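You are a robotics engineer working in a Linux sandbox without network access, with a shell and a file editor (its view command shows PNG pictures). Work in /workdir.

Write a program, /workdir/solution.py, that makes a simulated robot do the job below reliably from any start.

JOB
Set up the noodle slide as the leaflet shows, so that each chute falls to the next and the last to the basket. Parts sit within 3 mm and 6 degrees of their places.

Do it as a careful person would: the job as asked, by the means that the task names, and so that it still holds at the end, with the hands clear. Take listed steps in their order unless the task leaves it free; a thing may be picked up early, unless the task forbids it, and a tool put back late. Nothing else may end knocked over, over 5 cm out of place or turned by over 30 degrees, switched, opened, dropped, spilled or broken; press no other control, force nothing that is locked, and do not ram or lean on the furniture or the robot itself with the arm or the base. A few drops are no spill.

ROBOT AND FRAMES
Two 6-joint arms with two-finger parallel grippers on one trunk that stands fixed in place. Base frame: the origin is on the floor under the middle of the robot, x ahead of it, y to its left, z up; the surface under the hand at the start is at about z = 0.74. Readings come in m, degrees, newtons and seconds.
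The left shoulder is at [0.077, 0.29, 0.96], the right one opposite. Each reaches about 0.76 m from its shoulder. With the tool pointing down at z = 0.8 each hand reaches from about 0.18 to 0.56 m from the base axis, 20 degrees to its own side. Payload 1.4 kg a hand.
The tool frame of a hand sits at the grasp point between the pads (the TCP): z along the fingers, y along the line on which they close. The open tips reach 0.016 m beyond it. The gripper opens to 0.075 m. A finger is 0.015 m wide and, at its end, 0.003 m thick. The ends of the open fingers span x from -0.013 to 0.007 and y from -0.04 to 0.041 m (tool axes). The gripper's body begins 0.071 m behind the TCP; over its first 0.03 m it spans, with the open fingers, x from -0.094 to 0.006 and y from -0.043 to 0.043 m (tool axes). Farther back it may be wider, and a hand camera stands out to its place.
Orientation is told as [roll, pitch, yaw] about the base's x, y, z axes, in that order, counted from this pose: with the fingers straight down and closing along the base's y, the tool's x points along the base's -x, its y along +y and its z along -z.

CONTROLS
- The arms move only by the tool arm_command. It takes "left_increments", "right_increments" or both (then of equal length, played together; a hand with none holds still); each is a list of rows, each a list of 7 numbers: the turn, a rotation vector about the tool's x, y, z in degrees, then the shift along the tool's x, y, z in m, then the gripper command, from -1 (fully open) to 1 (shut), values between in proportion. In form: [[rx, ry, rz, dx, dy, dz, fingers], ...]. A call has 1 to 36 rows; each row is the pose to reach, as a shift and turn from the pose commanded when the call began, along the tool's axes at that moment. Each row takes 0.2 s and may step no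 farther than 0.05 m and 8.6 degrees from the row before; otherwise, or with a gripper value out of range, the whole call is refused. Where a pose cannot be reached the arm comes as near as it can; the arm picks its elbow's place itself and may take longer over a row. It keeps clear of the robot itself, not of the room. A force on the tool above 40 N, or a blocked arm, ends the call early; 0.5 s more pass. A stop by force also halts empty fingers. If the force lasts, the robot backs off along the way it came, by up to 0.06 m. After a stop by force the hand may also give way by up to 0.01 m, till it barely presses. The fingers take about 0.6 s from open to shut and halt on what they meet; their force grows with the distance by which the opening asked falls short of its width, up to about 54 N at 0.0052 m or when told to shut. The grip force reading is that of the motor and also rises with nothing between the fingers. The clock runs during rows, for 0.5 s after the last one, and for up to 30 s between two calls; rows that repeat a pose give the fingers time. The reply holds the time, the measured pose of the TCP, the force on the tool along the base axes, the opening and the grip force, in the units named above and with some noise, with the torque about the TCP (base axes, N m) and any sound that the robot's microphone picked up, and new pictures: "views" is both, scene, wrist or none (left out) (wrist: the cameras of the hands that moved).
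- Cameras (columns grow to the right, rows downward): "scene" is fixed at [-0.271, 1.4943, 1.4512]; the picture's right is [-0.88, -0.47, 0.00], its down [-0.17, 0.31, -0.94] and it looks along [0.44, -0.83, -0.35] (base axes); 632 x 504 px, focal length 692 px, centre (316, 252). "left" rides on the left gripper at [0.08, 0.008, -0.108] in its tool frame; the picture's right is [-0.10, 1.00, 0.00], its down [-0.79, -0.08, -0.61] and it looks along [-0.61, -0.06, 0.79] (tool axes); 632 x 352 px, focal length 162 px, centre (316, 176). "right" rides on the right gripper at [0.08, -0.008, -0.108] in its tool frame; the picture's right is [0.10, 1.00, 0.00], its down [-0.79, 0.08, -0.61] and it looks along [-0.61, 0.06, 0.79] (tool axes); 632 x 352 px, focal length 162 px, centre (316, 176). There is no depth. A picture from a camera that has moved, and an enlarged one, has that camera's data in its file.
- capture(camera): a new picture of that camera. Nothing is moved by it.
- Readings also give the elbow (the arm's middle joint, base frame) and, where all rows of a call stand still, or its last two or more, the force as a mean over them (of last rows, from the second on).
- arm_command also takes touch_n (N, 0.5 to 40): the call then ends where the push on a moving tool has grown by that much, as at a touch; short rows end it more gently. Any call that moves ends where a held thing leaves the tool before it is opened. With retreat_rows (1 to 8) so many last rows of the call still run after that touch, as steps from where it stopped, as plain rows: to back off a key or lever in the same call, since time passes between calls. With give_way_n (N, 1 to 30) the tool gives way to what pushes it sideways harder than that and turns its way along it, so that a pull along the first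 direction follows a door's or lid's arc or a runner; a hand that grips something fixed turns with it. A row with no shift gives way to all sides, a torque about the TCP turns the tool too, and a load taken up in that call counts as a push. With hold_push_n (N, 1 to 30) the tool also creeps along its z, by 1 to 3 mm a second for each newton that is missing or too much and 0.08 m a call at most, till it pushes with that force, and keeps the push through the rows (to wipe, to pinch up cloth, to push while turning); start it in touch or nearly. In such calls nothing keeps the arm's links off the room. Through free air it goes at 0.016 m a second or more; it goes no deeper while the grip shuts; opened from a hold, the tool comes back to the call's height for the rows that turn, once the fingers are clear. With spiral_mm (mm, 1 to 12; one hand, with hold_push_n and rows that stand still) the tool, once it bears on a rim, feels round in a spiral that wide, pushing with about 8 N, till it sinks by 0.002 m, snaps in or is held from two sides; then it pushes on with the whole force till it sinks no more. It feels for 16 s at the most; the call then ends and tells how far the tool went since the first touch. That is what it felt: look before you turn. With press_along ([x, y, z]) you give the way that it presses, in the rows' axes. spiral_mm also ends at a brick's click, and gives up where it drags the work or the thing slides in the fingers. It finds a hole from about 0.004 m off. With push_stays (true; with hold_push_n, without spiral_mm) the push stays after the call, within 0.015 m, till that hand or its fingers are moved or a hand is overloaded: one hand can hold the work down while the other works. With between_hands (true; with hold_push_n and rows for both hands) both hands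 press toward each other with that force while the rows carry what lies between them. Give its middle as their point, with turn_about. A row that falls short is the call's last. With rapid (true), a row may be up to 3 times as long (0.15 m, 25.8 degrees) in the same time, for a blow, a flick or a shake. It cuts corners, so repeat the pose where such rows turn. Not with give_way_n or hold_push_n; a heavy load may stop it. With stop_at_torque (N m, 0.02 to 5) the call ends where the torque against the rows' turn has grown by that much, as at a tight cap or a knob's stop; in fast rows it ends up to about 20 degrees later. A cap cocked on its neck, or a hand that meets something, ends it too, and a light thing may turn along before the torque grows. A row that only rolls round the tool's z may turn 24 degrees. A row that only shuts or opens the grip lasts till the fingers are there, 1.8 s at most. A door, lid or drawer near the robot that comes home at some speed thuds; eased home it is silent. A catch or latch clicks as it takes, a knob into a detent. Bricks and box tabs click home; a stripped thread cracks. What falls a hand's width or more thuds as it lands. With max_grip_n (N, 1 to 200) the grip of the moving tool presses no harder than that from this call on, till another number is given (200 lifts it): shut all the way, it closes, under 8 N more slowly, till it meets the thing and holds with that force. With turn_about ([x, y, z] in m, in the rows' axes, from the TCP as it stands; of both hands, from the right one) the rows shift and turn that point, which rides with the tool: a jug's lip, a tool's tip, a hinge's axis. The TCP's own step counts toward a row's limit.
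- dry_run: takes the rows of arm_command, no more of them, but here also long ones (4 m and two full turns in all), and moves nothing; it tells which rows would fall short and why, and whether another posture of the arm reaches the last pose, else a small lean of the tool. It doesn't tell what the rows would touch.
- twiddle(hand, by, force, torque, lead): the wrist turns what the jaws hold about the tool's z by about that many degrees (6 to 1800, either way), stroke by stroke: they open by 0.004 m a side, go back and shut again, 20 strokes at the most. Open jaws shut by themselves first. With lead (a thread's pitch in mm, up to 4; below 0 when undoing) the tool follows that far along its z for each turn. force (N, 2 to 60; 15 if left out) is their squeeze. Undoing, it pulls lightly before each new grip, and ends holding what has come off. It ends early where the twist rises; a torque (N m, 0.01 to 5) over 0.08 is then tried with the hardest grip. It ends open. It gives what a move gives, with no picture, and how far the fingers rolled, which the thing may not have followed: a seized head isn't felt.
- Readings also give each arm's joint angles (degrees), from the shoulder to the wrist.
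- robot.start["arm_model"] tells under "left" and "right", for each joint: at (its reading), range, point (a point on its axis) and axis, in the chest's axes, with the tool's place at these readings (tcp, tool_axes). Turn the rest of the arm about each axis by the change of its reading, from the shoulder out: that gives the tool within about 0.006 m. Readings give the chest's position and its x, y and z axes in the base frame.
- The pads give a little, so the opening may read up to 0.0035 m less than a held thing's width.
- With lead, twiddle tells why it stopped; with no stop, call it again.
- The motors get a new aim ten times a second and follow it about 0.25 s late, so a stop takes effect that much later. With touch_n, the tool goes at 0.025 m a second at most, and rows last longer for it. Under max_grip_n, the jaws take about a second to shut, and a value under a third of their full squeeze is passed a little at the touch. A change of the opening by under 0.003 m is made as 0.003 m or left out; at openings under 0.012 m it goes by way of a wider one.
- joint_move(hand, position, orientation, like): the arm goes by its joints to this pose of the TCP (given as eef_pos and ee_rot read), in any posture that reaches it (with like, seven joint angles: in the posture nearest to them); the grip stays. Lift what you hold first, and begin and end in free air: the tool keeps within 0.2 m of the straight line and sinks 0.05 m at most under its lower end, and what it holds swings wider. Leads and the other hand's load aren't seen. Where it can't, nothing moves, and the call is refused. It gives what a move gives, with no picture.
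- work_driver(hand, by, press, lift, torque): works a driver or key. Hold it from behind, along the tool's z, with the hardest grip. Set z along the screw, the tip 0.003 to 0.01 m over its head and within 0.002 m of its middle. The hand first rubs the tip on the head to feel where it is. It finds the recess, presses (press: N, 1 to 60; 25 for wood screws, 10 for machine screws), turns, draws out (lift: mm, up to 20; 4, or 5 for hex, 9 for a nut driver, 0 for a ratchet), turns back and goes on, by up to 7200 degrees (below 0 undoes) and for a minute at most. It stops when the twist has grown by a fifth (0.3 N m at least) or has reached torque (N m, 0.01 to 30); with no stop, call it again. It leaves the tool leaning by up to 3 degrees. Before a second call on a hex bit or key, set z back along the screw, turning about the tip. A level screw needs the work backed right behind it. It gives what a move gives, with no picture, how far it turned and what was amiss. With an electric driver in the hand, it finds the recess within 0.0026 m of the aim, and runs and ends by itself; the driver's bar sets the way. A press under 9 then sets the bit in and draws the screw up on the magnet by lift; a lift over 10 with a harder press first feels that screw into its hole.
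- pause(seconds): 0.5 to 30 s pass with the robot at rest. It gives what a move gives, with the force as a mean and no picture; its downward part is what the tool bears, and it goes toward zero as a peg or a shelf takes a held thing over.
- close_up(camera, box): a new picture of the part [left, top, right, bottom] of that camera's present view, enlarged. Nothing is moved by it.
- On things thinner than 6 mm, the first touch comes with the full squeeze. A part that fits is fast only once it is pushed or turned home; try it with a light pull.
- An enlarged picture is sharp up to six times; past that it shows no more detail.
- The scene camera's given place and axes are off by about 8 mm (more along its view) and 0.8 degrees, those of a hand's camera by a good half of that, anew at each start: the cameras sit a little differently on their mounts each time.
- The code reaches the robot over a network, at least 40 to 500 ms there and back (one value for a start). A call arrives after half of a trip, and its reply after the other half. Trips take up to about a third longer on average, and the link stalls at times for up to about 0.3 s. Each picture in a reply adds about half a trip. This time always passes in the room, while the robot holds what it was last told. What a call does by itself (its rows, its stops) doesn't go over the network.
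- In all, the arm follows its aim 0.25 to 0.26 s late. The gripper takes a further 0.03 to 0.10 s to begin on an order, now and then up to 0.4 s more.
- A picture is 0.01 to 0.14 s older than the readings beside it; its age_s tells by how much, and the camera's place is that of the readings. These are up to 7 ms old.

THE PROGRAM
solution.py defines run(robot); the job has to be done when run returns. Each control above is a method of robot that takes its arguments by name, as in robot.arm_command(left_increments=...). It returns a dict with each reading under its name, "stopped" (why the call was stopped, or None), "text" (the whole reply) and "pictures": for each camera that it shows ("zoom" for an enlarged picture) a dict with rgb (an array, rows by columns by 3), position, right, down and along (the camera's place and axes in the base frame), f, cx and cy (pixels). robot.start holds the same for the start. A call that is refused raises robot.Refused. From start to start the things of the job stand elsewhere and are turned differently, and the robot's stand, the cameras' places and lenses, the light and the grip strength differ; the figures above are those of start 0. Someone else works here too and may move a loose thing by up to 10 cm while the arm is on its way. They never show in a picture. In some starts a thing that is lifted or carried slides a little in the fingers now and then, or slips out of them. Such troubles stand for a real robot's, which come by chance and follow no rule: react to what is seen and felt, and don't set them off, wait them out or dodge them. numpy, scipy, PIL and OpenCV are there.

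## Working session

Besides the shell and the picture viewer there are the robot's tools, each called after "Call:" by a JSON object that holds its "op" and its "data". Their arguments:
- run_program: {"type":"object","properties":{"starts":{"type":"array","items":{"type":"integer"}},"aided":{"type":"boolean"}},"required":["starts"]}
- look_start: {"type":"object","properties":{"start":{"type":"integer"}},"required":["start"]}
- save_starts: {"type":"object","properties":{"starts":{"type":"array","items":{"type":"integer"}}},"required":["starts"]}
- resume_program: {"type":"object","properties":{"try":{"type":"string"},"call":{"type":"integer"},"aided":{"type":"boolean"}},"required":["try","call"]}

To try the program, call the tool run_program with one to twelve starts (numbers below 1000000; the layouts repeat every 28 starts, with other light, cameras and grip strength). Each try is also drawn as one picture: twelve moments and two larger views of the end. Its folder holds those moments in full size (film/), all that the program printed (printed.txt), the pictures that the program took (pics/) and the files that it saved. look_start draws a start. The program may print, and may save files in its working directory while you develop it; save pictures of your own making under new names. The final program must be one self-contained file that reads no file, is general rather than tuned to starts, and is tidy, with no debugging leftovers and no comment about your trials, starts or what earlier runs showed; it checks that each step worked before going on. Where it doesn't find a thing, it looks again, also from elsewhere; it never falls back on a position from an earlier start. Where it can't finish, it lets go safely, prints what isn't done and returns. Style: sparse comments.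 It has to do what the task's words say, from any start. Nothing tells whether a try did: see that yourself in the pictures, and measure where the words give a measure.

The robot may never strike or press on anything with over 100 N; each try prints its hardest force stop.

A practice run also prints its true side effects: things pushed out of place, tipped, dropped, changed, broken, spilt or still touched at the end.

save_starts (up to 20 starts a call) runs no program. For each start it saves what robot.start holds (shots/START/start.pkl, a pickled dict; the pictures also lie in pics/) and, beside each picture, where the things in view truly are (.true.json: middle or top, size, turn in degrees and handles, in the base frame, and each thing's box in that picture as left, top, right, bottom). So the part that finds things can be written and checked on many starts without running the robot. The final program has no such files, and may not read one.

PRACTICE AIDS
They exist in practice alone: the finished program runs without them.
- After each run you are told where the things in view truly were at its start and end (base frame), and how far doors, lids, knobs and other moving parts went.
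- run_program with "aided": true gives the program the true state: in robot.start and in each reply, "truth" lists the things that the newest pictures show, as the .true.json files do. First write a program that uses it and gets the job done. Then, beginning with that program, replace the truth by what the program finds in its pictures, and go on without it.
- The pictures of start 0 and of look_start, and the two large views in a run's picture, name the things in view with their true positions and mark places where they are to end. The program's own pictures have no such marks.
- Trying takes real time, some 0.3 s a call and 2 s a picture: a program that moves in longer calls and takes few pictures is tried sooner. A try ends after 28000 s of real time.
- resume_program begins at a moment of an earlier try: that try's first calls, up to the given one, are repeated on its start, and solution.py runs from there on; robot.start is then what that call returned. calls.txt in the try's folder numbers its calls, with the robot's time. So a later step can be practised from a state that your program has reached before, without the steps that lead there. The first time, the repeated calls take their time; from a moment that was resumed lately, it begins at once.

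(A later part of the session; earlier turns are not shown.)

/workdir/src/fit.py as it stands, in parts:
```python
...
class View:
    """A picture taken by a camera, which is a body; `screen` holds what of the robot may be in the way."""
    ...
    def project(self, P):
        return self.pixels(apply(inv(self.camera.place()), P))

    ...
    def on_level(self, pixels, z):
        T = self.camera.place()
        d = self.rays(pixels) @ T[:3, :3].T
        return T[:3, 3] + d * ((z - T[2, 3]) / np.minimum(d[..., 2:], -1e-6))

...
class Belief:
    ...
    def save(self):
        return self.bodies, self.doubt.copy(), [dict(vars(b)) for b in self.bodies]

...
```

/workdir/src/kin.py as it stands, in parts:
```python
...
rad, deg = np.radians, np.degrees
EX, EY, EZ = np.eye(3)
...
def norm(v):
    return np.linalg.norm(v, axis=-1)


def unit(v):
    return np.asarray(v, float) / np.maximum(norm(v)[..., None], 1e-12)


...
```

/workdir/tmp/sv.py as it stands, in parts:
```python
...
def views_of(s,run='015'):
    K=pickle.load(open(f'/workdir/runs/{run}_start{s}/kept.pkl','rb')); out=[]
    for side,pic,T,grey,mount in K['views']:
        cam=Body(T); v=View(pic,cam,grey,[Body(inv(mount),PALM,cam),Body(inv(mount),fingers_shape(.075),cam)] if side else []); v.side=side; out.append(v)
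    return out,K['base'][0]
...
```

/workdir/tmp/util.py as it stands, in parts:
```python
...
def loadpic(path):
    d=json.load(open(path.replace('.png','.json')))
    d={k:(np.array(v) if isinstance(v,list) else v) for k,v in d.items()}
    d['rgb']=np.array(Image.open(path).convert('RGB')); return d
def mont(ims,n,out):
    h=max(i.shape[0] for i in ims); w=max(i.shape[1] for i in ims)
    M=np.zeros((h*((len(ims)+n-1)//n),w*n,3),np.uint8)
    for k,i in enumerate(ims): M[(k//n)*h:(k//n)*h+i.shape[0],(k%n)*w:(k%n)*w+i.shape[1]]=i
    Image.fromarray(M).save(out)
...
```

```bash
cd /workdir && cat src/parts.py src/arm.py
```

```text
# ---------------------------------------------------------------- the hand (mm)

OPEN = 0.075
FINGER = np.array([(-72, -93, 19, 12), (-64, -93, 21, 12), (-48, -59, 19, 8), (-35, -45, 14, 7), (-20, -31, 7.5, 6),
                   (-2, -19, 4, 4), (15, -6.5, 2, 2)])  # z, x of the back edge, thickness in front and behind


def fingers_shape(width):
    lofts, y = [], 500 * width
    for s in 1, -1:
        rings = np.array([[(6, s * y, z), (6, s * (y + front), z), (x, s * (y + back), z), (x, s * y, z)][::s]
                          for z, x, front, back in FINGER])
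        lofts.append(loft([np.tile(rings[0].mean(0), (4, 1)), *rings, np.tile(rings[-1].mean(0), (4, 1))], BLACK))
    return Shape(*lofts)


PALM = Shape(squared([(0, 0, -96), (50, 46, -96), (50, 46, -70), (0, 0, -70)], BLACK, (-42, 0)),
             turned([(0, -210), (32, -210), (32, -96), (0, -96)], BLACK, (-44, 0), n=8))
CAMERA_HOUSING = Shape(turned([(0, -139), (17, -129), (17, -111), (0, -101)], BLACK, (89, 0), n=8))


def hand_balls(width):
    """Centres and radii, with some room to spare, of balls that fill the hand."""
    balls = [(x, y, -82, 18) for x in (-81, -56, -31, -7) for y in (-30, -10, 10, 30)]
    balls += [(-44, 0, z, 35) for z in (-115, -145, -175)] + [(-80, 0, -112, 22), (89, 0, -120, 28)]
    balls += [(x, 0, -123, 12) for x in (0, 20, 40, 60)]
    for z in 14, 8, 1, -7, -16, -27, -39, -52, -64:
        back, r = np.interp(z, FINGER[:, 0], FINGER[:, 1]), max(np.interp(z, FINGER[:, 0], FINGER[:, 2]) / 2, 1.5)
        for x in np.linspace(6 - r, back + r, int((6 - back) / max(7, 1.8 * r)) + 1):
            balls += [(x, s * (500 * width + r), z, r + 2 - z / 35) for s in (1, -1)]
    balls = np.array(balls) / 1000
    return balls[:, :3], balls[:, 3]


# ----------------------------------------------------------------- the toy (mm)

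TABLE, TRAY_FLOOR, DECK = 0.74, 0.005, 22
PEGS = (-35, -70), (-95, 25), (0, 85)
RECESSES = (-28, 7.5), (42, 7.5), (112, 7.5)
PUMP_POCKET, BASKET_POCKET = (120, 85, 21, 26), (90, -70, 44.25, 29.7)
RECESS_DEPTH, POCKET_DEPTH, PEG_HEIGHT = 7.5, 15, 12
POST_HEIGHT, PUMP_HEIGHT, RISER_HEIGHT = 50, 50, 205
TROUGH = pose(about(EY, rad(4.8)), (0, 0, 0.0342))


def base_shape():
    a = np.arange(24) * math.pi / 12
    circle = np.c_[np.cos(a), np.sin(a)]
    square = np.array([(1, -1), (1, 0), (1, 1), (0, 1), (-1, 1), (-1, 0), (-1, -1), (0, -1)])
    lofts, holes = [squared([(0, 0, 3), (150, 118, 3), (150, 118, DECK), (0, 0, DECK)], BLUE, ghost=[2])], []
    lofts += [peg(6, DECK, DECK + PEG_HEIGHT, GREEN, BLUE, at) for at in PEGS]
    for at in RECESSES:
        floor = DECK - RECESS_DEPTH
        lofts.append(turned([(25, DECK), (24, DECK), (24, floor), (0, floor)], BLUE, at, ghost=[0]))
        holes.append(circle * 24.3 + at)
    for x, y, a, b in PUMP_POCKET, BASKET_POCKET:
        floor = DECK - POCKET_DEPTH
        lofts.append(squared([(a + 1, b + 1, DECK), (a, b, DECK), (a, b, floor), (0, 0, floor)], BLUE, (x, y), [0]))
        holes.append(square * (a, b) + (x, y))
    return Shape(*lofts, pierced(square * (150, 118), holes, DECK, BLUE))


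def chute_shape():
    a = np.linspace(0, math.pi, 15)

    def bowl(r):
        return np.r_[[(-r, 9.4)], np.c_[-r * np.cos(a), -r * np.sin(a)], [(r, 9.4)]]

    def ring(section, x):
        return 1000 * apply(TROUGH, np.c_[np.full(len(section), x), section] / 1000)

    wall, seam = np.r_[bowl(19.1), bowl(17)[::-1]], np.r_[bowl(18), bowl(18)[::-1]]
    dam, hub, cut = bowl(17.01), np.zeros((17, 2)), [CREAM] * 34
    return Shape(loft([ring(seam, -85), ring(wall, -85), ring(wall, 85), ring(seam, 85)],
                      [cut, [GREEN] * 16 + [CREAM] * 18, cut]),
                 loft([ring(hub, -84.99), ring(dam, -84.99), ring(dam, -81.5), ring(hub, -81.5)], CREAM),
                 turned([(0, 0), (13.5, 0), (13.5, 17.6)], GREEN))


def spout_shape():
    section = (4, 16.5), (5, 17.5), (5, 25), (4, 26), (-4, 26), (-5, 25), (-5, 17.5), (-4, 16.5)
    return Shape(turned([(0, 0), (10.5, 0), (10.5, 26.8), (9.3, 28), (0, 28)], YELLOW),
                 turned([(0, 1), (5.8, 1), (7, 2.2), (7, 26), (5.8, 27.2), (0, 27.2)], YELLOW, (50.4, 0)),
                 loft([[(x, y, z) for y, z in section] for x in (7.5, 49)], YELLOW), sharp=False)


def grasps(points, width, headings, best_lean, side_leans=(0,), backs=(0, 6), extra=0.0):
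    """Rows of: tool pose in the part's frame, width there, cost. Later points and backs cost more."""
    k, heading, lean, side, b = grid(range(len(points)), rad(headings), rad(np.arange(-120, 121, 7.5)),
                                     rad(side_leans), range(len(backs))).T
    tools = pose(hand_axes(heading, lean, side), np.array(points)[k.astype(int)] / 1000)
    tools = tools @ pose(p=np.outer(np.array(backs)[b.astype(int)], -EZ / 1000))
    cost = extra + 0.3 * k + 0.7 * b + ((lean - rad(best_lean)) / rad(40)) ** 2 + (side / rad(30)) ** 2
    return tools, np.full(len(k), width / 1000), cost


class Kind:
    """`turns`: how many ways round it looks alike. `ups`: which of its directions may point up when it lies still."""

    def __init__(self, name, shape, solids, turns, ups=(EZ,), yaws=(0, 360)):
        self.name, self.shape, self.solids, self.yaws, self.round = name, shape, solids, rad(yaws), turns > 4
        self.turns = upright((0, 0, 0), np.arange(turns) * 2 * math.pi / turns)
        rests = [pose(Rotation.align_vectors([EZ], [up])[0].as_matrix()) for up in ups]
        self.rests = [moved(T, -apply(T, shape.middle) * (1, 1, 0) - apply(T, shape.points)[:, 2].min() * EZ) for T in rests]
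        self.paints = sorted(set(shape.paint) - {OTHER})
        self.core = self.dots(0.6, 0.02)

    def dots(self, scale, gap):
        return np.concatenate([apply(frame, grid(*[np.linspace(-h, h, int(2 * h / gap) + 2)
                                                   for h in scale * (half - 0.3 * corner * (EX + EY))]))
                               for frame, half, corner in self.solids])

    def fitted(self, entry, slack, force, *families):
        """`entry`: how deep it goes into its place; `slack`: how far off it may be as it enters (mm)."""
        self.entry, self.slack, self.force = entry / 1000, slack / 1000, force
        tools, widths, costs = (np.concatenate(column) for column in zip(*families))
        self.opening = min(widths.max() + 0.017, OPEN)
        centres, radii = hand_balls(self.opening)
        free = clearance(apply(tools, centres), radii, self.solids) > 0
        self.grasps, self.widths, self.costs, self.skin = tools[free], widths[free], costs[free], self.dots(1, 0.016)
        return self


def tray(name, paint):
    a = rad(np.arange(4)[:, None] * 90 + [0, 30, 60, 90]).ravel()
    centres, ways = np.repeat([(1, 1), (-1, 1), (-1, -1), (1, -1)], 4, 0) * (98, 148), np.c_[np.cos(a), np.sin(a)]
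    rings = [np.c_[centres * (r > 0) + r * ways, np.full(16, z)] for r, z in ((0, 0), (14, 0), (17, 10), (15, 13), (10, 5), (0, 5))]
    rims = [solid(4, 165, 0, 13, at=(s * 111, 0)) for s in (1, -1)] + [solid(115, 4, 0, 13, at=(0, s * 161)) for s in (1, -1)]
    return Kind(name, Shape(loft(rings, paint), sharp=False), [solid(115, 165, 0, 5)] + rims, 1, yaws=(-25, 25))


def leaflet():
    slant = pose(about(EY, rad(LEAFLET_LEAN)))
    rings = [1000 * apply(slant, np.array([(x, -y, z), (x, y, z), (-x, y, z), (-x, -y, z)]) / 1000)
             for x, y, z in ((0, 0, 0), (1, 210, 0), (1, 210, 297), (0, 0, 297))]
    return Kind('leaflet', Shape(loft(rings, WHITE)), [solid(8, 212, 0, 300, at=(4, 0), frame=slant)], 1, yaws=(-30, 30))


ROUND, CROSSWISE = np.arange(0, 360, 15), np.array([0, 180])
SIDES, ALL_FACES = [EZ, EY, -EY, -EZ], [EZ, EX, EY, -EZ]
ALONG_TROUGH = TROUGH @ pose(about(EY, math.pi / 2))
BASE_SHAPE = base_shape()
BASE_SOLIDS = [solid(150, 118, -20, DECK)] + [solid(6, 6, DECK, DECK + PEG_HEIGHT, at=at) for at in PEGS]
LEAFLET_LEAN = 28
FIXTURES = tray('red tray', RED), tray('brown tray', BROWN), leaflet()
POST = Kind('post', Shape(turned([(0, 0), (13.5, 0), (13.1, 6), (13.1, 40), (13.55, 50), (0, 50)], GREEN),
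                          peg(6, 50, 62, CREAM, GREEN)), [rod(13.5, 0, 50), solid(6, 6, 50, 62)], 4, [EZ, EX]
            ).fitted(PEG_HEIGHT, 1.7, 200, grasps([(0, 0, 22), (0, 0, 30)], 26, ROUND, 22))
CUP = Kind('cup', Shape(turned([(0, 0), (21, 0), (27, 50), (24.55, 50), (19, 5), (0, 5)], NAVY)),
           [rod(24, 0, 25), rod(27, 25, 50)], 24, [EZ, (1, 0, 0.12), -EZ]
           ).fitted(RECESS_DEPTH, 2.5, 25, grasps([(0, 0, 38)], 53, ROUND, 10))
DISH = Kind('dish', Shape(turned([(0, 0), (22.5, 0), (22.5, 24), (19.8, 24), (19.8, 15), (0, 15)], [WHITE] * 4 + [OTHER])),
            [rod(22.5, 0, 24)], 24, [EZ, EX, -EZ]
            ).fitted(RECESS_DEPTH, 1.5, 30, grasps([(0, 0, 27)], 45, ROUND, 5, backs=[0]),
                     grasps([(0, 0, 14)], 45, ROUND, 5, backs=[0], extra=2))
PUMP = Kind('pump', Shape(squared([(0, 0, 0), (20, 25, 0), (20, 25, 50), (4.4, 4.4, 50), (4.4, 4.4, 38), (0, 0, 38)], WHITE)),
            [solid(20, 25, 0, 50)], 2, ALL_FACES
            ).fitted(POCKET_DEPTH, 1.0, 40, grasps([(0, 0, 36)], 40, CROSSWISE + 90, 15), grasps([(0, 0, 36)], 50, CROSSWISE, 15))
BASKET = Kind('basket', Shape(squared([(0, 0, 0), (42.5, 28, 0), (42.5, 28, 38), (39.5, 25, 38), (39.5, 25, 3), (0, 0, 3)], WHITE)),
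              [solid(42.5, 28, 0, 38)], 2, ALL_FACES
              ).fitted(POCKET_DEPTH, 1.7, 30, grasps([(0, 0, 36), (15, 0, 36), (-15, 0, 36)], 56, CROSSWISE, 10, backs=[0]))
CHUTE = Kind('chute', chute_shape(), [rod(13.5, 0, 18), solid(8, 19.5, -85, 85, at=(-1.4, 0), frame=ALONG_TROUGH),
                                      solid(14.4, 18.3, -85, 85, 14, (5, 0), ALONG_TROUGH)], 1, [EZ, EY, -EY, (-0.084, 0, -1)]
             ).fitted(PEG_HEIGHT, 1.7, 40, grasps([(0, 0, 36), (20, 0, 34.5), (-20, 0, 37.5)], 38, CROSSWISE, 10, range(-40, 41, 10)))
RISER = Kind('riser', Shape(turned([(0, 12), (7.5, 12), (7.5, 193), (0, 193)], WHITE), peg(4.2, 193, 205, WHITE, WHITE),
                            squared([(0, 0, 0), (2.7, 2.7, 0), (4.2, 4.2, 2.3), (4.2, 4.2, 12)], WHITE)),
             [rod(7.5, 0, 205)], 4, [EZ, EX]
             ).fitted(PEG_HEIGHT, 1.6, 200, grasps([(0, 0, z) for z in (70, 95, 120, 145, 170)], 15, ROUND, 50, backs=(0, 11)))
SPOUT = Kind('spout', spout_shape(), [rod(10.5, 0, 28), rod(7, 1, 27, (50.4, 0)), solid(25, 5, 16.5, 26, at=(25, 0))], 1, SIDES
             ).fitted(PEG_HEIGHT, 1.6, 200, grasps([(0, 0, 20)], 21, ROUND, 20, backs=(0, 7)))
STOCK = {PUMP: 1, BASKET: 1, CUP: 2, DISH: 1, POST: 6, CHUTE: 3, RISER: 1, SPOUT: 1}


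class Part(Body):
    def __init__(self, kind, T):
        super().__init__(T, kind.shape)
        self.kind, self.done = kind, False

    def solids(self):
        return placed(self.kind.solids, self.place())


# -------------------------------------------------------------------- the robot

def camera_of(picture):
    U, _, V = np.linalg.svd(np.c_[picture['right'], picture['down'], picture['along']])
    return pose(U @ V, picture['position'])


class Eye:
    def __init__(self, robot, name, camera):
        self.robot, self.name, self.camera = robot, name, camera
        first = robot.start['pictures'][name]
        self.whole = View(first, camera, grey_of(first['rgb']))

    def picture(self, box):
        return self.robot.close_up(camera=self.name, box=box)['pictures']['zoom']


class Joints(Body):
    """The tool's pose by the joints' readings, whose errors are learnt."""

    def __init__(self, arm):
        super().__init__(None)
        self.arm, self.read, self.error = arm, np.zeros(6), np.zeros(6)

    def step(self, d):
        self.error = self.error + d
        self.T = self.arm.fk(self.read + self.error)

    def lever(self, place):
        return carried(inv(self.T) @ place) @ self.arm.jacobian(self.read + self.error)


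class Arm(Chain):
    """Angles are the true ones: the readings with the learnt errors put right."""
    FLEX = spread(0.0008, 0.2)
    BALLS = [(1, (0.02, 0, 0.17), 0.06), (2, (0.04, 0, 0.29), 0.06), (2, (0.11, 0, 0.324), 0.05),
             (2, (0.19, 0, 0.324), 0.05), (2, (0.265, 0, 0.324), 0.055), (3, (0.3, 0, 0.36), 0.045),
             (3, (0.339, 0, 0.384), 0.05)]

    def __init__(self, robot, side, belief):
        self.robot, self.side, self.belief, self.sign = robot, side, belief, 1 if side == 'left' else -1
        super().__init__(self.sign)
        self.joints = belief.add(Joints(self), np.eye(6) * rad(2) ** 2)
        self.hand = belief.add(Body(np.eye(4), PALM, self.joints), self.FLEX)
        self.fingers = belief.add(Body(np.eye(4), None, self.hand), spread(0.0006, 0.3))
        self.note(robot.start)
        self.aim, self.opening, self.held = self.reading, OPEN, None
        self.mount = inv(self.reading) @ camera_of(robot.start['pictures'][side])
        self.eye = Eye(robot, side, belief.add(Body(self.mount, None, self.hand), spread(0.004, 0.5)))
        self.parking = rad([25 * self.sign, -35, 25, 25, 0, 0])

    @property
    def q(self):
        return self.joints.read + self.joints.error

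    @property
    def tool(self):
        return self.hand.place()

    def note(self, reply):
        turn = Rotation.from_euler('xyz', reply[self.side + '_ee_rot'], degrees=True).as_matrix()
        self.width, self.force = reply[self.side + '_width'], np.array(reply[self.side + '_ft_force'])
        self.fingers.shape = fingers_shape(self.width)
        before = self.joints.read
        self.read(pose(turn @ TOOL_DOWN, reply[self.side + '_eef_pos']))
        keep = 0.95 * math.exp(-norm(self.joints.read - before) / rad(25))
        self.hand.T = blend(np.eye(4), self.hand.T, keep)
        self.belief.loosen(self.hand, (1 - keep ** 2) * self.FLEX, keep)

    def read(self, T):
        q = self.ik(T)
        self.reading, self.joints.read = T, q if np.isfinite(q).all() else self.joints.read
        self.joints.step(0)

    def balls(self, q, width):
        """Balls that fill the arm and the hand, for rows of joint angles."""
        links, (centres, radii) = self.links(q), hand_balls(width)
        centres = [apply(links[k], [point]) for k, point, _ in self.BALLS] + [apply(links[-1] @ self.HOME, centres)]
        return np.concatenate(centres, -2), np.r_[[r for _, _, r in self.BALLS], radii]

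    def view(self, points=None, box=None):
        picture = self.eye.picture(box or self.eye.whole.box_round(points))
        self.read(camera_of(picture) @ inv(self.mount))
        return View(picture, self.eye.camera, self.eye.whole.grey, [self.hand, self.fingers])

    def send(self, poses, **options):
        """Rows toward poses as they would be read; True unless the call was stopped."""
        fingers = 1 - 2 * self.opening / OPEN
        rows = [[float(v) for v in (*deg(d[3:]), *d[:3], fingers)] for d in offset(self.aim, np.array(poses))]
        reply = self.robot.arm_command(**{self.side + '_increments': rows}, **options)
        self.note(reply)
        self.aim = self.reading if reply['stopped'] else poses[-1]
        return not reply['stopped']

    def rows(self, start, path, pace):
        """Rows along a path of joint angles, easing in and out."""
        path = np.concatenate([np.linspace(a, b, int(np.abs(b - a).max() / rad(3)) + 2)[1:]
                               for a, b in zip([self.ik(start) + self.joints.error, *path], path)])
        poses = np.r_[[start], self.fk(path - self.joints.error)]
        gaps = offset(poses[:-1], poses[1:])
        length = np.r_[0, np.cumsum(np.maximum(norm(gaps[:, :3]), norm(gaps[:, 3:]) / rad(200)) / pace + 1e-9)]
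        count = int(length[-1]) + (3 if length[-1] > 0.7 else 1)
        speed = np.minimum(np.minimum(np.arange(count) + 1, np.arange(count)[::-1] + 1), 3)
        s = np.interp(np.cumsum(speed) / speed.sum() * length[-1], length, np.arange(len(length)))
        k = np.minimum(s.astype(int), len(gaps) - 1)
        return list(nudge(poses[k], gaps[k] * (s - k)[:, None]))

    def follow(self, *legs, pace=0.03, rest=0):
        """Goes along paths of joint angles, one after the other; True if it got there."""
        rows = [self.aim]
        for leg in legs:
            rows += self.rows(rows[-1], leg, pace)
        rows = rows[1:] + rows[-1:] * rest
        if not all(self.send(rows[k:k + 36]) for k in range(0, len(rows), 36)):
            return False
        lag = offset(self.aim, self.reading)
        if norm(lag[:3]) > 0.016 or norm(lag[3:]) > rad(4):
            self.aim = self.reading
        return self.aim is not self.reading

    def line(self, start, end):
        return self.ik(blend(start, end, np.linspace(0, 1, 7)[1:]))

    def grip(self, opening, force=200):
        self.opening = opening
        return self.send([self.aim] * 3, max_grip_n=force)
```

```bash
cd /workdir && cat src/xa.py src/seek.py src/dev.py; cat tmp/sk.py tmp/sv.py; cat tmp/util.py
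```

```text
BLUE_AREA = 0.3 * 0.236


class Bench:
    def __init__(self, robot):
        self.belief = Belief()
        self.arms = [Arm(robot, side, self.belief) for side in ('left', 'right')]
        camera = self.belief.add(Body(camera_of(robot.start['pictures']['scene'])), spread([0.008, 0.008, 0.015], 0.8))
        self.scene = Eye(robot, 'scene', camera)
        self.base, self.parts = Body(np.eye(4), BASE_SHAPE), []

    def things(self):
        return [self.base] + self.parts

    def scene_view(self, points):
        screen = [b for a in self.arms for b in (a.hand, a.fingers, Body(np.eye(4), CAMERA_HOUSING, a.hand))]
        return View(self.scene.picture(self.scene.whole.box_round(points)), self.scene.camera, self.scene.whole.grey, screen)

    def find_base(self, view):
        blue = cv2.morphologyEx((likeness(view.smooth, view.grey)[..., BLUE] > 0.6).astype(np.uint8), cv2.MORPH_OPEN, np.ones((3, 3)))
        labels, count = ndimage.label(blue)
        if not count:
            return False
        pixels = np.argwhere(labels == np.bincount(labels[labels > 0]).argmax())[:, ::-1]
        middle, _, angle = cv2.minAreaRect(view.on_level(pixels, TABLE + DECK / 1000)[:, :2].astype(np.float32))
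        before, tries = self.belief.save(), []
        for turn in range(4):
            self.base.T = upright((*middle, TABLE), rad(angle + 90 * turn))
            self.belief.add(self.base, spread([0.03, 0.03, 0.0002], [0.03, 0.03, 8]))
            self.belief.fit([view], [self.base], [self.base], (40, 20, 8, 4))
            tries.append((self.base.match, self.belief.save()))
            self.belief.restore(before)
        match, best = max(tries, key=lambda t: t[0])
        say('base', [round(t[0], 2) for t in tries])  #DBG
        if match > 0.6:
            self.belief.restore(best)
        return match > 0.6

    def reachable(self, arm, p, heading, lean):
        q = arm.ik(pose(hand_axes(rad(heading), rad(lean + np.arange(0, 45, 3))), p))
        q = q[arm.margin(q) > rad(5)]
        return q[0] if len(q) else None

    def sight(self, arm, reaches):
        view = arm.view(self.base.corners(0.02))
        T = view.camera.place()
        self.belief.fit([view], self.things(), [self.base], reaches)
        say('sight', arm.side, self.base.match, self.base.seen, mmdeg(offset(T, view.camera.place())), where(self.base.T))  #DBG

    def survey(self):
        for arm, other in self.arms, self.arms[::-1]:
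            s = arm.sign
            other.follow([other.parking])
            arm.follow([self.reachable(arm, (0.33, 0.1 * s, 1.0), -20 * s, 15)], rest=4)
            if self.base not in self.belief.bodies:
                self.find_base(arm.view(box=[105, 0, 527, 234]))
            self.sight(arm, (60, 30, 12, 4))
            x, y = self.base.T[:2, 3]
            for dx, dy, z, heading, lean in (-0.08, 0.08, 0.92, -70, 5), (-0.12, 0, 0.92, 20, 10), (-0.14, 0.03, 0.89, -20, 45), (-0.03, 0.03, 0.9, -10, 30):
                q = self.reachable(arm, (x + dx, y + dy * s, z), heading * s, lean)
                if q is not None:
                    arm.follow([q], rest=4)
                    self.sight(arm, (40, 16, 6, 3))
            view = arm.view(apply(arm.tool, CORNERS * (0.01, 0.05, 0.02)))
            view.screen = []
            T = arm.eye.camera.T
            self.belief.fit([view], [arm.fingers], [arm.fingers], (24, 10, 4))
            say('fingers', arm.fingers.match, arm.fingers.seen, mmdeg(offset(np.eye(4), arm.fingers.T)), mmdeg(offset(T, arm.eye.camera.T)))
            say('errors', deg(arm.joints.error), mmdeg(offset(arm.mount, arm.eye.camera.T)), sd(self.belief.doubt_of(arm.eye.camera, arm.hand)))
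            for y, heading in (0.1, 0), (0.24, 0), (0.38, 0), (0.52, 0):
                arm.follow([self.reachable(arm, (0.38, y * s, 1.0), heading * s, 15)], rest=4)
                view = arm.view(box=[158, 16, 474, 192])
                view.camera = self.belief.freeze(view.camera)
                self.views.append((arm, view))
        arm.follow([arm.parking], rest=3)
        view = self.scene_view(self.base.corners(0.05))
        self.belief.fit([view], self.things(), [self.base], (60, 24, 10, 4))
        say('scene', self.base.match, self.base.seen, where(self.base.T), sd(self.belief.doubt_of(self.base)))
        self.views.append((None, view))
        for s in 1, -1:
            self.views.append((None, self.scene_view((0.53, 0.33 * s, 0.8) + CORNERS * (0.17, 0.2, 0.06))))
        for arm, v in self.views:
            keep('views', (arm and arm.side, dict(rgb=v.rgb, f=v.f, cx=v.centre[0] + .5, cy=v.centre[1] + .5), v.camera.place(), v.grey, arm and arm.eye.camera.T))
        keep('base', self.base.T)


def run(robot):
    b = Bench(robot); b.views = []
    b.survey()


# ------------------------------------------------------------- finding things

def sharpness(difference, level):
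    contrast = norm(difference) / (6 + 0.07 * level)
    return contrast ** 2 / (1 + contrast ** 2)


class Survey:
    """Several views laid over each other on level planes: where edges and paints agree, something stands."""
    CELL, LAYER, BINS, TOP = 0.0025, 0.006, 8, 0.07

    def __init__(self, views, low, high):
        self.views, self.layers = views, {}
        self.cells = np.stack(np.meshgrid(*[np.arange(a, b, self.CELL) for a, b in zip(low, high)], indexing='ij'), -1)
        self.size = self.cells.shape[:2]
        self.likeness, self.clear = [likeness(v.smooth, v.grey) for v in views], []
        for view in views:
            clear = np.ones(view.rgb.shape[:2], np.float32)
            for body in view.screen:
                for triangle in view.project(apply(body.place(), body.shape.tris)):
                    cv2.fillConvexPoly(clear, triangle.astype(np.int32), 0)
            self.clear.append(cv2.erode(clear, np.ones((9, 9)), borderValue=0))

    def sights(self, z):
        """For each view: the block of cells it shows at this height, their pixels, and how much it counts there."""
        points = np.dstack([self.cells, np.full(self.size, z)])
        for k, view in enumerate(self.views):
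            pixels, eye = view.project(points).astype(np.float32), view.camera.place()[:3, 3]
            weight = cv2.remap(self.clear[k], pixels, None, cv2.INTER_NEAREST) * ramp(norm(points - eye), 0.75, 0.3)
            for block in ndimage.find_objects((weight > 0).astype(int)):
                yield k, block, points[block], np.ascontiguousarray(pixels[block]), weight[block].astype(np.float32)

    def layer(self, n):
        """Maps of edges in each direction, then of each paint; from 0 to 255."""
        if n not in self.layers:
            total, count = np.zeros(self.size + (self.BINS + PAINTS,), np.float32), np.full(self.size, 0.02, np.float32)
            turn = np.arange(self.BINS) * math.pi / self.BINS
            for k, block, _, pixels, weight in self.sights(TABLE + n * self.LAYER):
                rgb = cv2.remap(self.views[k].smooth, pixels, None, cv2.INTER_LINEAR, borderMode=cv2.BORDER_REPLICATE)
                gx, gy = (cv2.Sobel(rgb, -1, *order, scale=0.25) for order in ((0, 1), (1, 0)))
                way = np.arctan2(2 * (gx * gy).sum(2), (gx * gx - gy * gy).sum(2)) / 2
                edges = sharpness(np.hypot(gx, gy), rgb.mean(2))[..., None] * np.cos(way[..., None] - turn, dtype=np.float32) ** 12
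                paints = self.likeness[k][tuple(np.clip(pixels + 0.5, 0, self.views[k].size - 1).astype(int).T[::-1])]
                total[block] += weight[..., None] * np.dstack([cv2.dilate(edges, np.ones((3, 3))), paints.swapaxes(0, 1)])
                count[block] += weight
            self.layers[n] = np.ascontiguousarray(np.moveaxis(255 * total / count[..., None], 2, 0), np.uint8)
        return self.layers[n]

    def gather(self, points, channels, level):
        """The mean of the maps at these offsets from every cell."""
        total, (w, h) = np.zeros(self.size, np.uint16), self.size
        for (i, j), z, channel in zip(np.round(points[:, :2] / self.CELL).astype(int), points[:, 2], channels):
            if abs(i) < w and abs(j) < h:
                maps = self.layer(round((level + z - TABLE) / self.LAYER))[:, max(i, 0):w + min(i, 0), max(j, 0):h + min(j, 0)]
                total[max(-i, 0):w + min(-i, 0), max(-j, 0):h + min(-j, 0)] += maps[channel].max(0)
        return total / np.float32(255 * len(points))

    def scores(self, kind, rest, level):
        """How well the thing's outline from above and its paint suit each cell, for some yaws."""
        above = View(dict(rgb=np.zeros((400, 400, 3)), f=2000, cx=200, cy=200), Body(pose(np.diag([1, -1, -1]), 3 * EZ)), None)
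        body = Body(rest, kind.shape)
        outline = Outline(above, body, [body], 3)
        rim, core = apply(rest, outline.P), apply(rest, kind.core)
        some = np.flatnonzero(outline.rim & (rim[:, 2] < self.TOP))
        some, core = some[::len(some) // 80 + 1], core[core[:, 2] < self.TOP]
        rim, core, ways = rim[some], core[::len(core) // 40 + 1], np.arctan2(-outline.normal[some, 1], outline.normal[some, 0])
        span = np.diff(kind.yaws)[0] / (len(kind.turns) if abs(rest[2, 2]) > 0.99 else 1)
        yaws = kind.yaws[0] + np.linspace(0, span, int(span * norm(rim[:, :2]).max() / 0.006) + 2)[:-1]
        paints = [[self.BINS + p for p in kind.paints]] * len(core)
        for yaw in yaws:
            bins = np.round((ways + yaw) * self.BINS / math.pi).astype(int)[:, None] % self.BINS
            R = about(EZ, yaw)
            yield yaw, self.gather(rim @ R.T, bins, level) * self.gather(core @ R.T, paints, level)

    def poles(self, radius, level):
        """How much each cell looks like the foot of a white pole."""
        total, count = np.zeros(self.size, np.float32), np.full(self.size, 0.3, np.float32)
        for z in np.arange(0.03, 0.18, 0.025):
            for k, block, points, _, weight in self.sights(level + z):
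                view = self.views[k]
                across = unit(np.cross(points - view.camera.place()[:3, 3], EZ))
                a, b, c, d = (cv2.remap(view.smooth, view.project(points + r * across).astype(np.float32), None, cv2.INTER_LINEAR)
                              for r in (-radius - 0.002, -radius + 0.002, radius - 0.002, radius + 0.002))
                pole = np.sqrt(sharpness(a - b, b.mean(2)) * sharpness(d - c, c.mean(2))) * likeness((b + c) / 2, view.grey)[..., WHITE]
                total[block] += weight * cv2.dilate(pole, np.ones((3, 3)))
                count[block] += weight
        yield 0.0, total / count

    def guesses(self, kind, rest, level, most):
        """The likeliest places, each with a score and its likeliest poses."""
        standing = kind is RISER and rest[2, 2] > 0.9
        yaws, scores = zip(*(self.poles(kind.shape.high[0], level) if standing else self.scores(kind, rest, level)))
        scores = ndimage.gaussian_filter(np.array(scores), (0, 0.7, 0.7))
        best = scores.max(0)
        peaks = np.argwhere((best == ndimage.maximum_filter(best, 9)) & (best > 0.1))
        for i, j in peaks[np.argsort(-best[tuple(peaks.T)])[:most]]:
            near = scores[:, max(i - 4, 0):i + 5, max(j - 4, 0):j + 5]
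            by_yaw = near.max((1, 2))
            tops = np.flatnonzero((by_yaw == ndimage.maximum_filter(by_yaw, 5, mode='wrap')) & (by_yaw > 0.7 * best[i, j]))
            tops = tops[np.argsort(-by_yaw[tops])[:2]]
            cells = [np.unravel_index(near[k].argmax(), near.shape[1:]) + np.maximum((i - 4, j - 4), 0) for k in tops]
            yield best[i, j], [upright((*self.cells[tuple(c)], level), yaws[k]) @ rest for k, c in zip(tops, cells)]


import pickle as _pickle, time as _time, io as _io
np.set_printoptions(precision=2,suppress=True,linewidth=220)
_LOG=[None]; _T0=_time.time(); DEV={'calls':0,'pics':0,'truth':{}, 'time':0}
def say(*a):
    if _LOG[0] is None: _LOG[0]=open(DEV.get('logname','log.txt'),'w')
    print('[%d p%d %ds]'%(DEV['calls'],DEV['pics'],_time.time()-_T0),*[round(float(x),2) if isinstance(x,(float,np.floating)) else x for x in a],file=_LOG[0],flush=True)
def mmdeg(d): return (np.asarray(d)*[1000,1000,1000,57.3,57.3,57.3]).round(1)
def sd(C): return mmdeg(np.sqrt(np.diag(C)))
def where(T): return '(%.0f %.0f %.0f y%.0f t%.0f)'%(*(1000*T[:3,3]),deg(yaw_of(T)),deg(tilt_of(T)))
def keep(name,x): DEV.setdefault('kept',{}).setdefault(name,[]).append(x)
class Recorder:
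    def __init__(s,robot):
        s.robot,s.start,s.Refused,s.out=robot,robot.start,robot.Refused,open('calls.pkl','wb'); s.write('start',{},robot.start)
    def write(s,name,kw,r):
        d=dict(r); d['pictures']={k:{**p,'rgb':None} for k,p in (r.get('pictures') or {}).items()}
        _pickle.dump((name,kw,d),s.out); s.out.flush()
        if r.get('truth'): DEV['truth']=r['truth']
    def __getattr__(s,name):
        def call(**kw):
            r=getattr(s.robot,name)(**kw); DEV['calls']+=1; DEV['pics']+=len(r.get('pictures') or {}); s.write(name,kw,r)
            if name=='arm_command':
                t=[l for l in r['text'].split('\n') if not l.startswith(('left_','right_','time','chest')) and 'joints allow' not in l]
                if t or r['stopped']: say('  NOTE',r['stopped'],str(t)[:300])
            return r
        return call
_run=run
def run(robot):
    try: _run(robot if DEV.get('replay') else Recorder(robot))
    except BaseException:
        import traceback; say(traceback.format_exc()); raise
    finally:
        if 'kept' in DEV and not DEV.get('replay'): _pickle.dump(DEV['kept'],open('kept.pkl','wb'))
from sv import *
import time
NAMES={'post':'post piece','cup':'dipping cup','dish':'spring onion dish','pump':'water pump','basket':'noodle basket','chute':'bamboo chute','riser':'riser pipe'}
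def truth(s):
    things={}
    for c in ['scene','left','right']:
        for t in json.load(open(f'/workdir/shots/{s}/pics/000_{c}.true.json'))['things']: things[(t['name'],tuple(t['centre']))]=t
    return list(things.values())
if __name__=='__main__':
  for s in map(int,sys.argv[1:]):
    vs,B=views_of(s); t0=time.time(); S=Survey(vs[:8],(0.22,-0.75),(0.85,0.8)); tr=truth(s)
    for kind in (*FIXTURES,*STOCK):
        n=STOCK.get(kind,1); out=[]
        for rest in kind.rests[:3 if kind is CHUTE and s==13 else 1]:
          for sc,Ts in S.guesses(kind,rest,TABLE+0.0025,n+2):
            c=apply(Ts[0],kind.shape.middle); ts=[t for t in tr if t['name']==NAMES.get(kind.name)]
            if ts:
                t=min(ts,key=lambda t:norm(c[:2]-t['centre'][:2])); d=1000*norm(c[:2]-t['centre'][:2])
                out.append('%.2f:%s'%(sc,'%.0f/%s'%(d,','.join('%.0f'%wrap(deg(yaw_of(T))-t['yaw'],360/len(kind.turns)) for T in Ts)) if d<20 else 'X'))
            else: out.append('%.2f:(%.0f %.0f %.0f)'%(sc,*1000*Ts[0][:2,3],deg(yaw_of(Ts[0]))))
        print(s,kind.name,'%.1fs'%(time.time()-t0),*out)
from util import *
G=load('kin','shape','colour','fit','parts','seek'); globals().update(G)
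def views_of(s,run='015'):
    K=pickle.load(open(f'/workdir/runs/{run}_start{s}/kept.pkl','rb')); out=[]
    for side,pic,T,grey,mount in K['views']:
        cam=Body(T); v=View(pic,cam,grey,[Body(inv(mount),PALM,cam),Body(inv(mount),fingers_shape(.075),cam)] if side else []); v.side=side; out.append(v)
    return out,K['base'][0]
if __name__=='__main__':
    ims=[]
    for s in (1,4,7,9,12,13):
        vs,B=views_of(s); xs=np.arange(0.85,0.25,-0.0025); ys=np.arange(0.8,-0.75,-0.0025); P=grid(xs,ys,[0.745])
        acc=[]
        for v in vs[:8]:
            p=v.project(P).reshape(len(xs),len(ys),2).astype(np.float32); im=cv2.remap(v.rgb,p,None,cv2.INTER_LINEAR).astype(float); im[~v.inside(p)|(im.max(2)<70)&(np.ptp(im,axis=2)<15)]=np.nan; acc.append(im)
        im=np.nan_to_num(np.nanmedian(acc,0)).astype(np.uint8); ims.append(im)
        L=likeness(im,vs[0].grey)
        for c in RED,BROWN:
            m=cv2.morphologyEx((L[...,c]>0.5).astype(np.uint8),cv2.MORPH_OPEN,np.ones((3,3))); m[:,:60]=0 if s!=1 else m[:,:60]*(np.arange(60)>55); lab,n=ndimage.label(m); k=np.bincount(lab[lab>0]).argmax()
            print(s,np.round(np.hstack(cv2.minAreaRect(P.reshape(len(xs),-1,3)[lab==k][:,:2].astype(np.float32)*1000))))
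    mont(ims,2,'a.png')
import sys, json, pickle, glob
sys.path.insert(0,'/workdir/src')
import numpy as np, cv2
from PIL import Image
np.set_printoptions(precision=4,suppress=True,linewidth=200)
def loadpic(path):
    d=json.load(open(path.replace('.png','.json')))
    d={k:(np.array(v) if isinstance(v,list) else v) for k,v in d.items()}
    d['rgb']=np.array(Image.open(path).convert('RGB')); return d
def mont(ims,n,out):
    h=max(i.shape[0] for i in ims); w=max(i.shape[1] for i in ims)
    M=np.zeros((h*((len(ims)+n-1)//n),w*n,3),np.uint8)
    for k,i in enumerate(ims): M[(k//n)*h:(k//n)*h+i.shape[0],(k%n)*w:(k%n)*w+i.shape[1]]=i
    Image.fromarray(M).save(out)
SRC=['/workdir/src']
def load(*names):
    g={}
    for n in names: exec(compile(open(f'{SRC[0]}/{n}.py').read(),f'{SRC[0]}/{n}.py','exec'),g)
    return g
def campose(p):
    T=np.eye(4); R=np.c_[p['right'],p['down'],p['along']]; U,_,V=np.linalg.svd(R); T[:3,:3]=U@V; T[:3,3]=p['position']; return T
def overlay(G,view,bodies,sought=None,scale=1,crop=None):
    im=cv2.resize(view.rgb,None,fx=scale,fy=scale,interpolation=cv2.INTER_CUBIC)
    for b in (sought or bodies):
        o=G['Outline'](view,b,bodies)
        if not len(o): continue
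        o.search(4); w,_=o.pull(np.zeros(len(o)),1.0)
        for p,ww in zip(o.p,w):
            q=np.round((p+0.5)*scale-0.5).astype(int)
            cv2.circle(im,tuple(int(v) for v in q),1 if scale>1 else 0,(255,255,0) if ww>0.5 else (255,0,255),-1)
    return im
```

```bash
cd /workdir/tmp && cat > v1.py <<'E'
from sv import *
s=int(sys.argv[1]); vs,B=views_of(s)
mont([v.rgb[::1,::1] for v in vs[:4]],2,'a.png')
print([v.rgb.shape for v in vs], [v.f for v in vs])
E
python3 v1.py 7; ls ../runs ../shots; ls ../shots/0 ../shots/0/pics
```

```text
[(352, 632, 3), (352, 632, 3), (352, 632, 3), (352, 632, 3), (352, 632, 3), (352, 632, 3), (352, 632, 3), (352, 632, 3), (504, 632, 3), (504, 632, 3), (504, 632, 3)] [324.1, 324.1, 324.1, 324.1, 324.1, 324.1, 324.1, 324.1, 1158.2, 1102.0, 1527.0]
../runs:
002_start0
003_start7
004_start0
005_start11
006_start0
007_start0
008_start0
009_start0
010_start0
011_start0
012_start0
013_start0
015_start1
015_start12
015_start13
015_start4
015_start7
015_start9

../shots:
0
1
10
11
12
13
2
3
4
5
6
7
8
9
../shots/0:
pics
start.pkl

../shots/0/pics:
000_left.json
000_left.png
000_left.true.json
000_right.json
000_right.png
000_right.true.json
000_scene.json
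000_scene.png
000_scene.true.json
```

View /workdir/tmp/a.png

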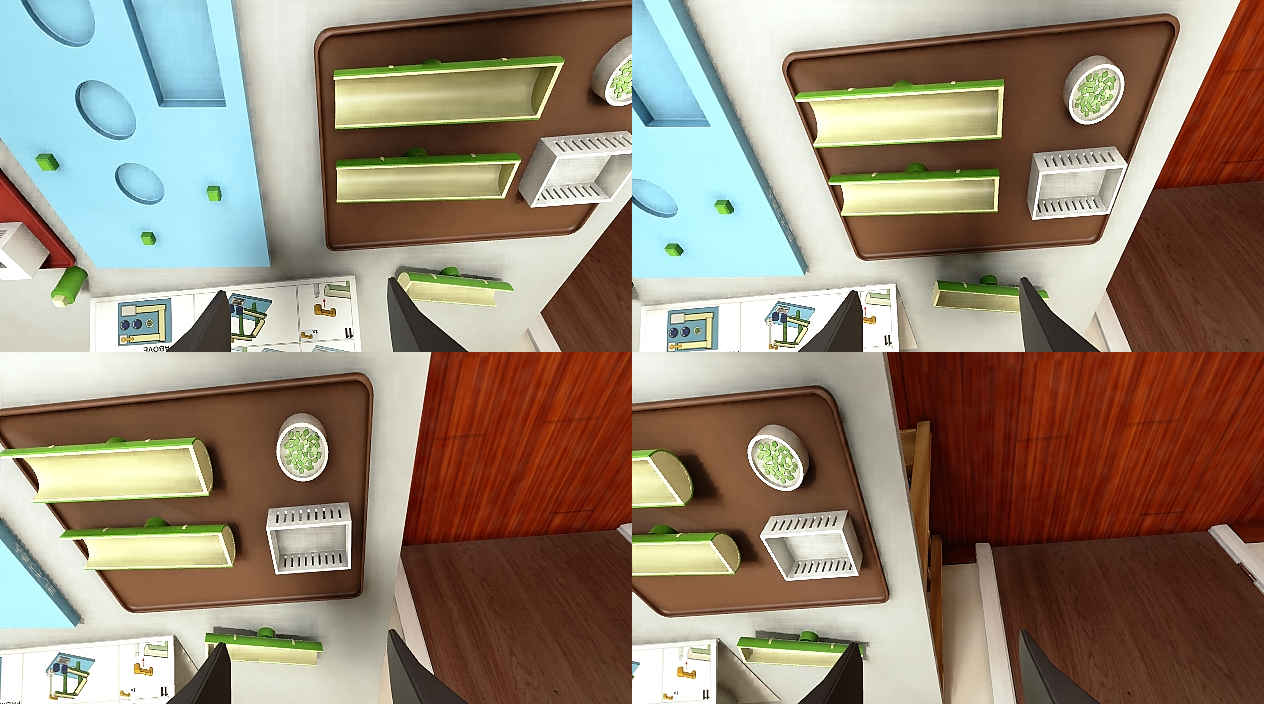

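View /workdir/start0/pics/000_scene.png

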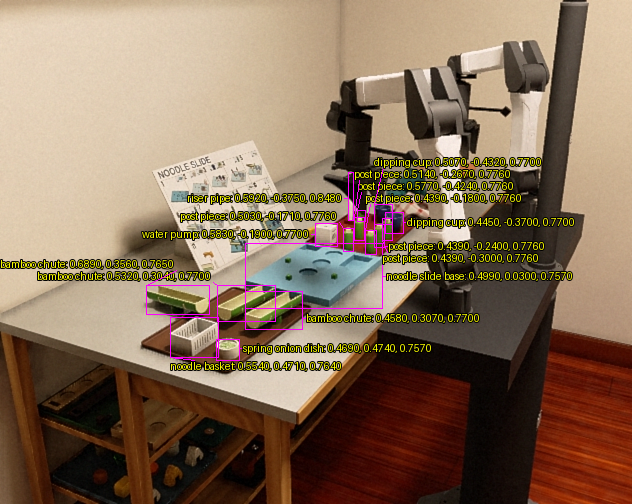

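```bash
cd /workdir/tmp && cat > v2.py <<'E'
from sv import *
ims=[]
for s in (1,4,7,9,12,13):
    vs,B=views_of(s); ims.append(cv2.resize(vs[8].rgb,None,fx=0.68,fy=0.68,interpolation=cv2.INTER_AREA))
mont(ims,3,'a.png')
E
python3 v2.py
```

```text
(no output)
```

View /workdir/tmp/a.png

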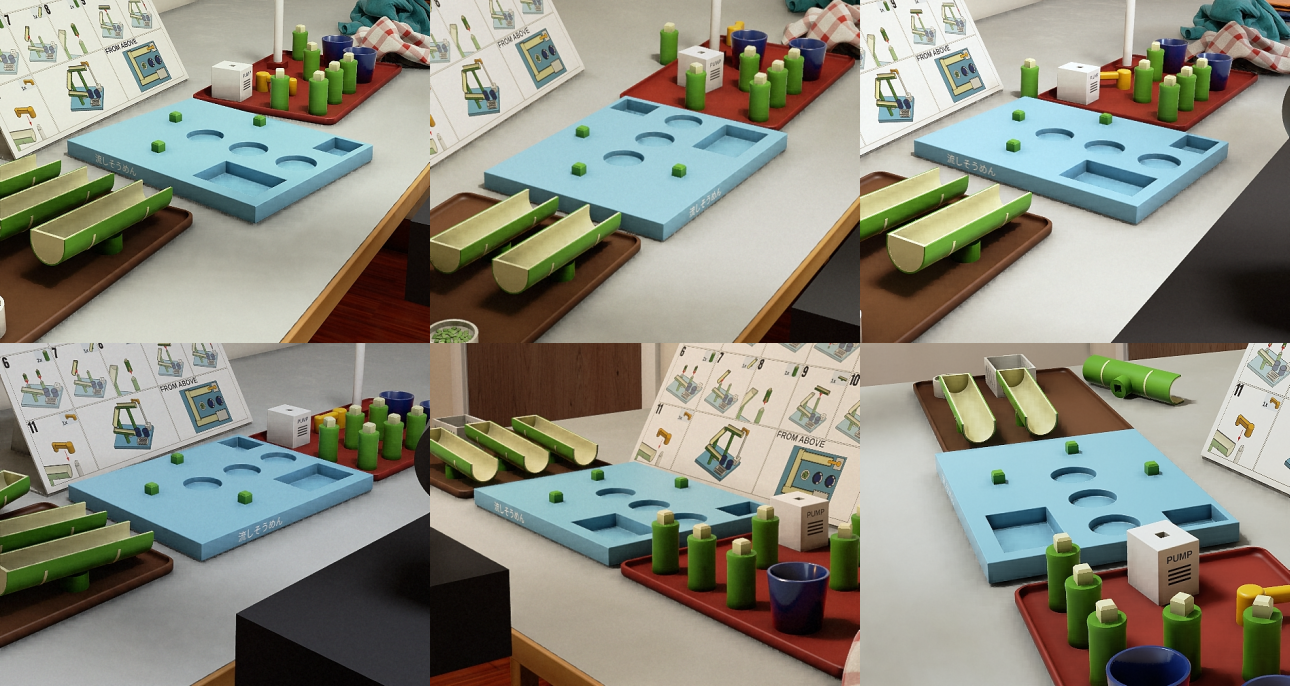

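```bash
cd /workdir/tmp && cat > lf.py <<'E'
from sv import *
vs,B=views_of(7)
a,b=vs[0].on_level(np.array([[90,297],[355,277]]),0.74); print(a,b,norm(a-b))
pic=loadpic('/workdir/runs/015_start7/pics/000_scene.png') if glob.glob('/workdir/runs/015_start7/pics/000_scene.png') else loadpic('/workdir/shots/7/pics/000_scene.png')
pic={**pic,'f':pic.get('f',pic.get('focal_px')),'cx':316,'cy':252}
print({k:v for k,v in pic.items() if k!='rgb'})
w=View(pic,vs[8].camera,vs[8].grey)
im=cv2.resize(w.rgb,None,fx=2,fy=2,interpolation=cv2.INTER_CUBIC)
for lean,col in (20,(255,0,0)),(28,(0,255,0)),(35,(0,0,255)):
    d=unit(b-a); n=np.cross(d,EZ); up=np.cos(rad(lean))*EZ+np.sin(rad(lean))*n
    for h in .25,.297:
      p=w.project(np.array([a,b,b+h*up,a+h*up])); cv2.polylines(im,[(p*2+0.5).astype(np.int32)],True,col,1)
Image.fromarray(im).save('a.png')
E
python3 lf.py
```

```text
[ 0.6517 -0.259   0.74  ] [0.6383 0.1633 0.74  ] 0.4225248027284941
{'position': array([0.0196, 0.7597, 1.1002]), 'right': array([-0.8151, -0.5794,  0.    ]), 'down': array([-0.166 ,  0.2335, -0.9581]), 'along': array([ 0.5551, -0.7809, -0.2865]), 'f': 675.6, 'cx': 316, 'cy': 252, 'age_s': 0.105}
```

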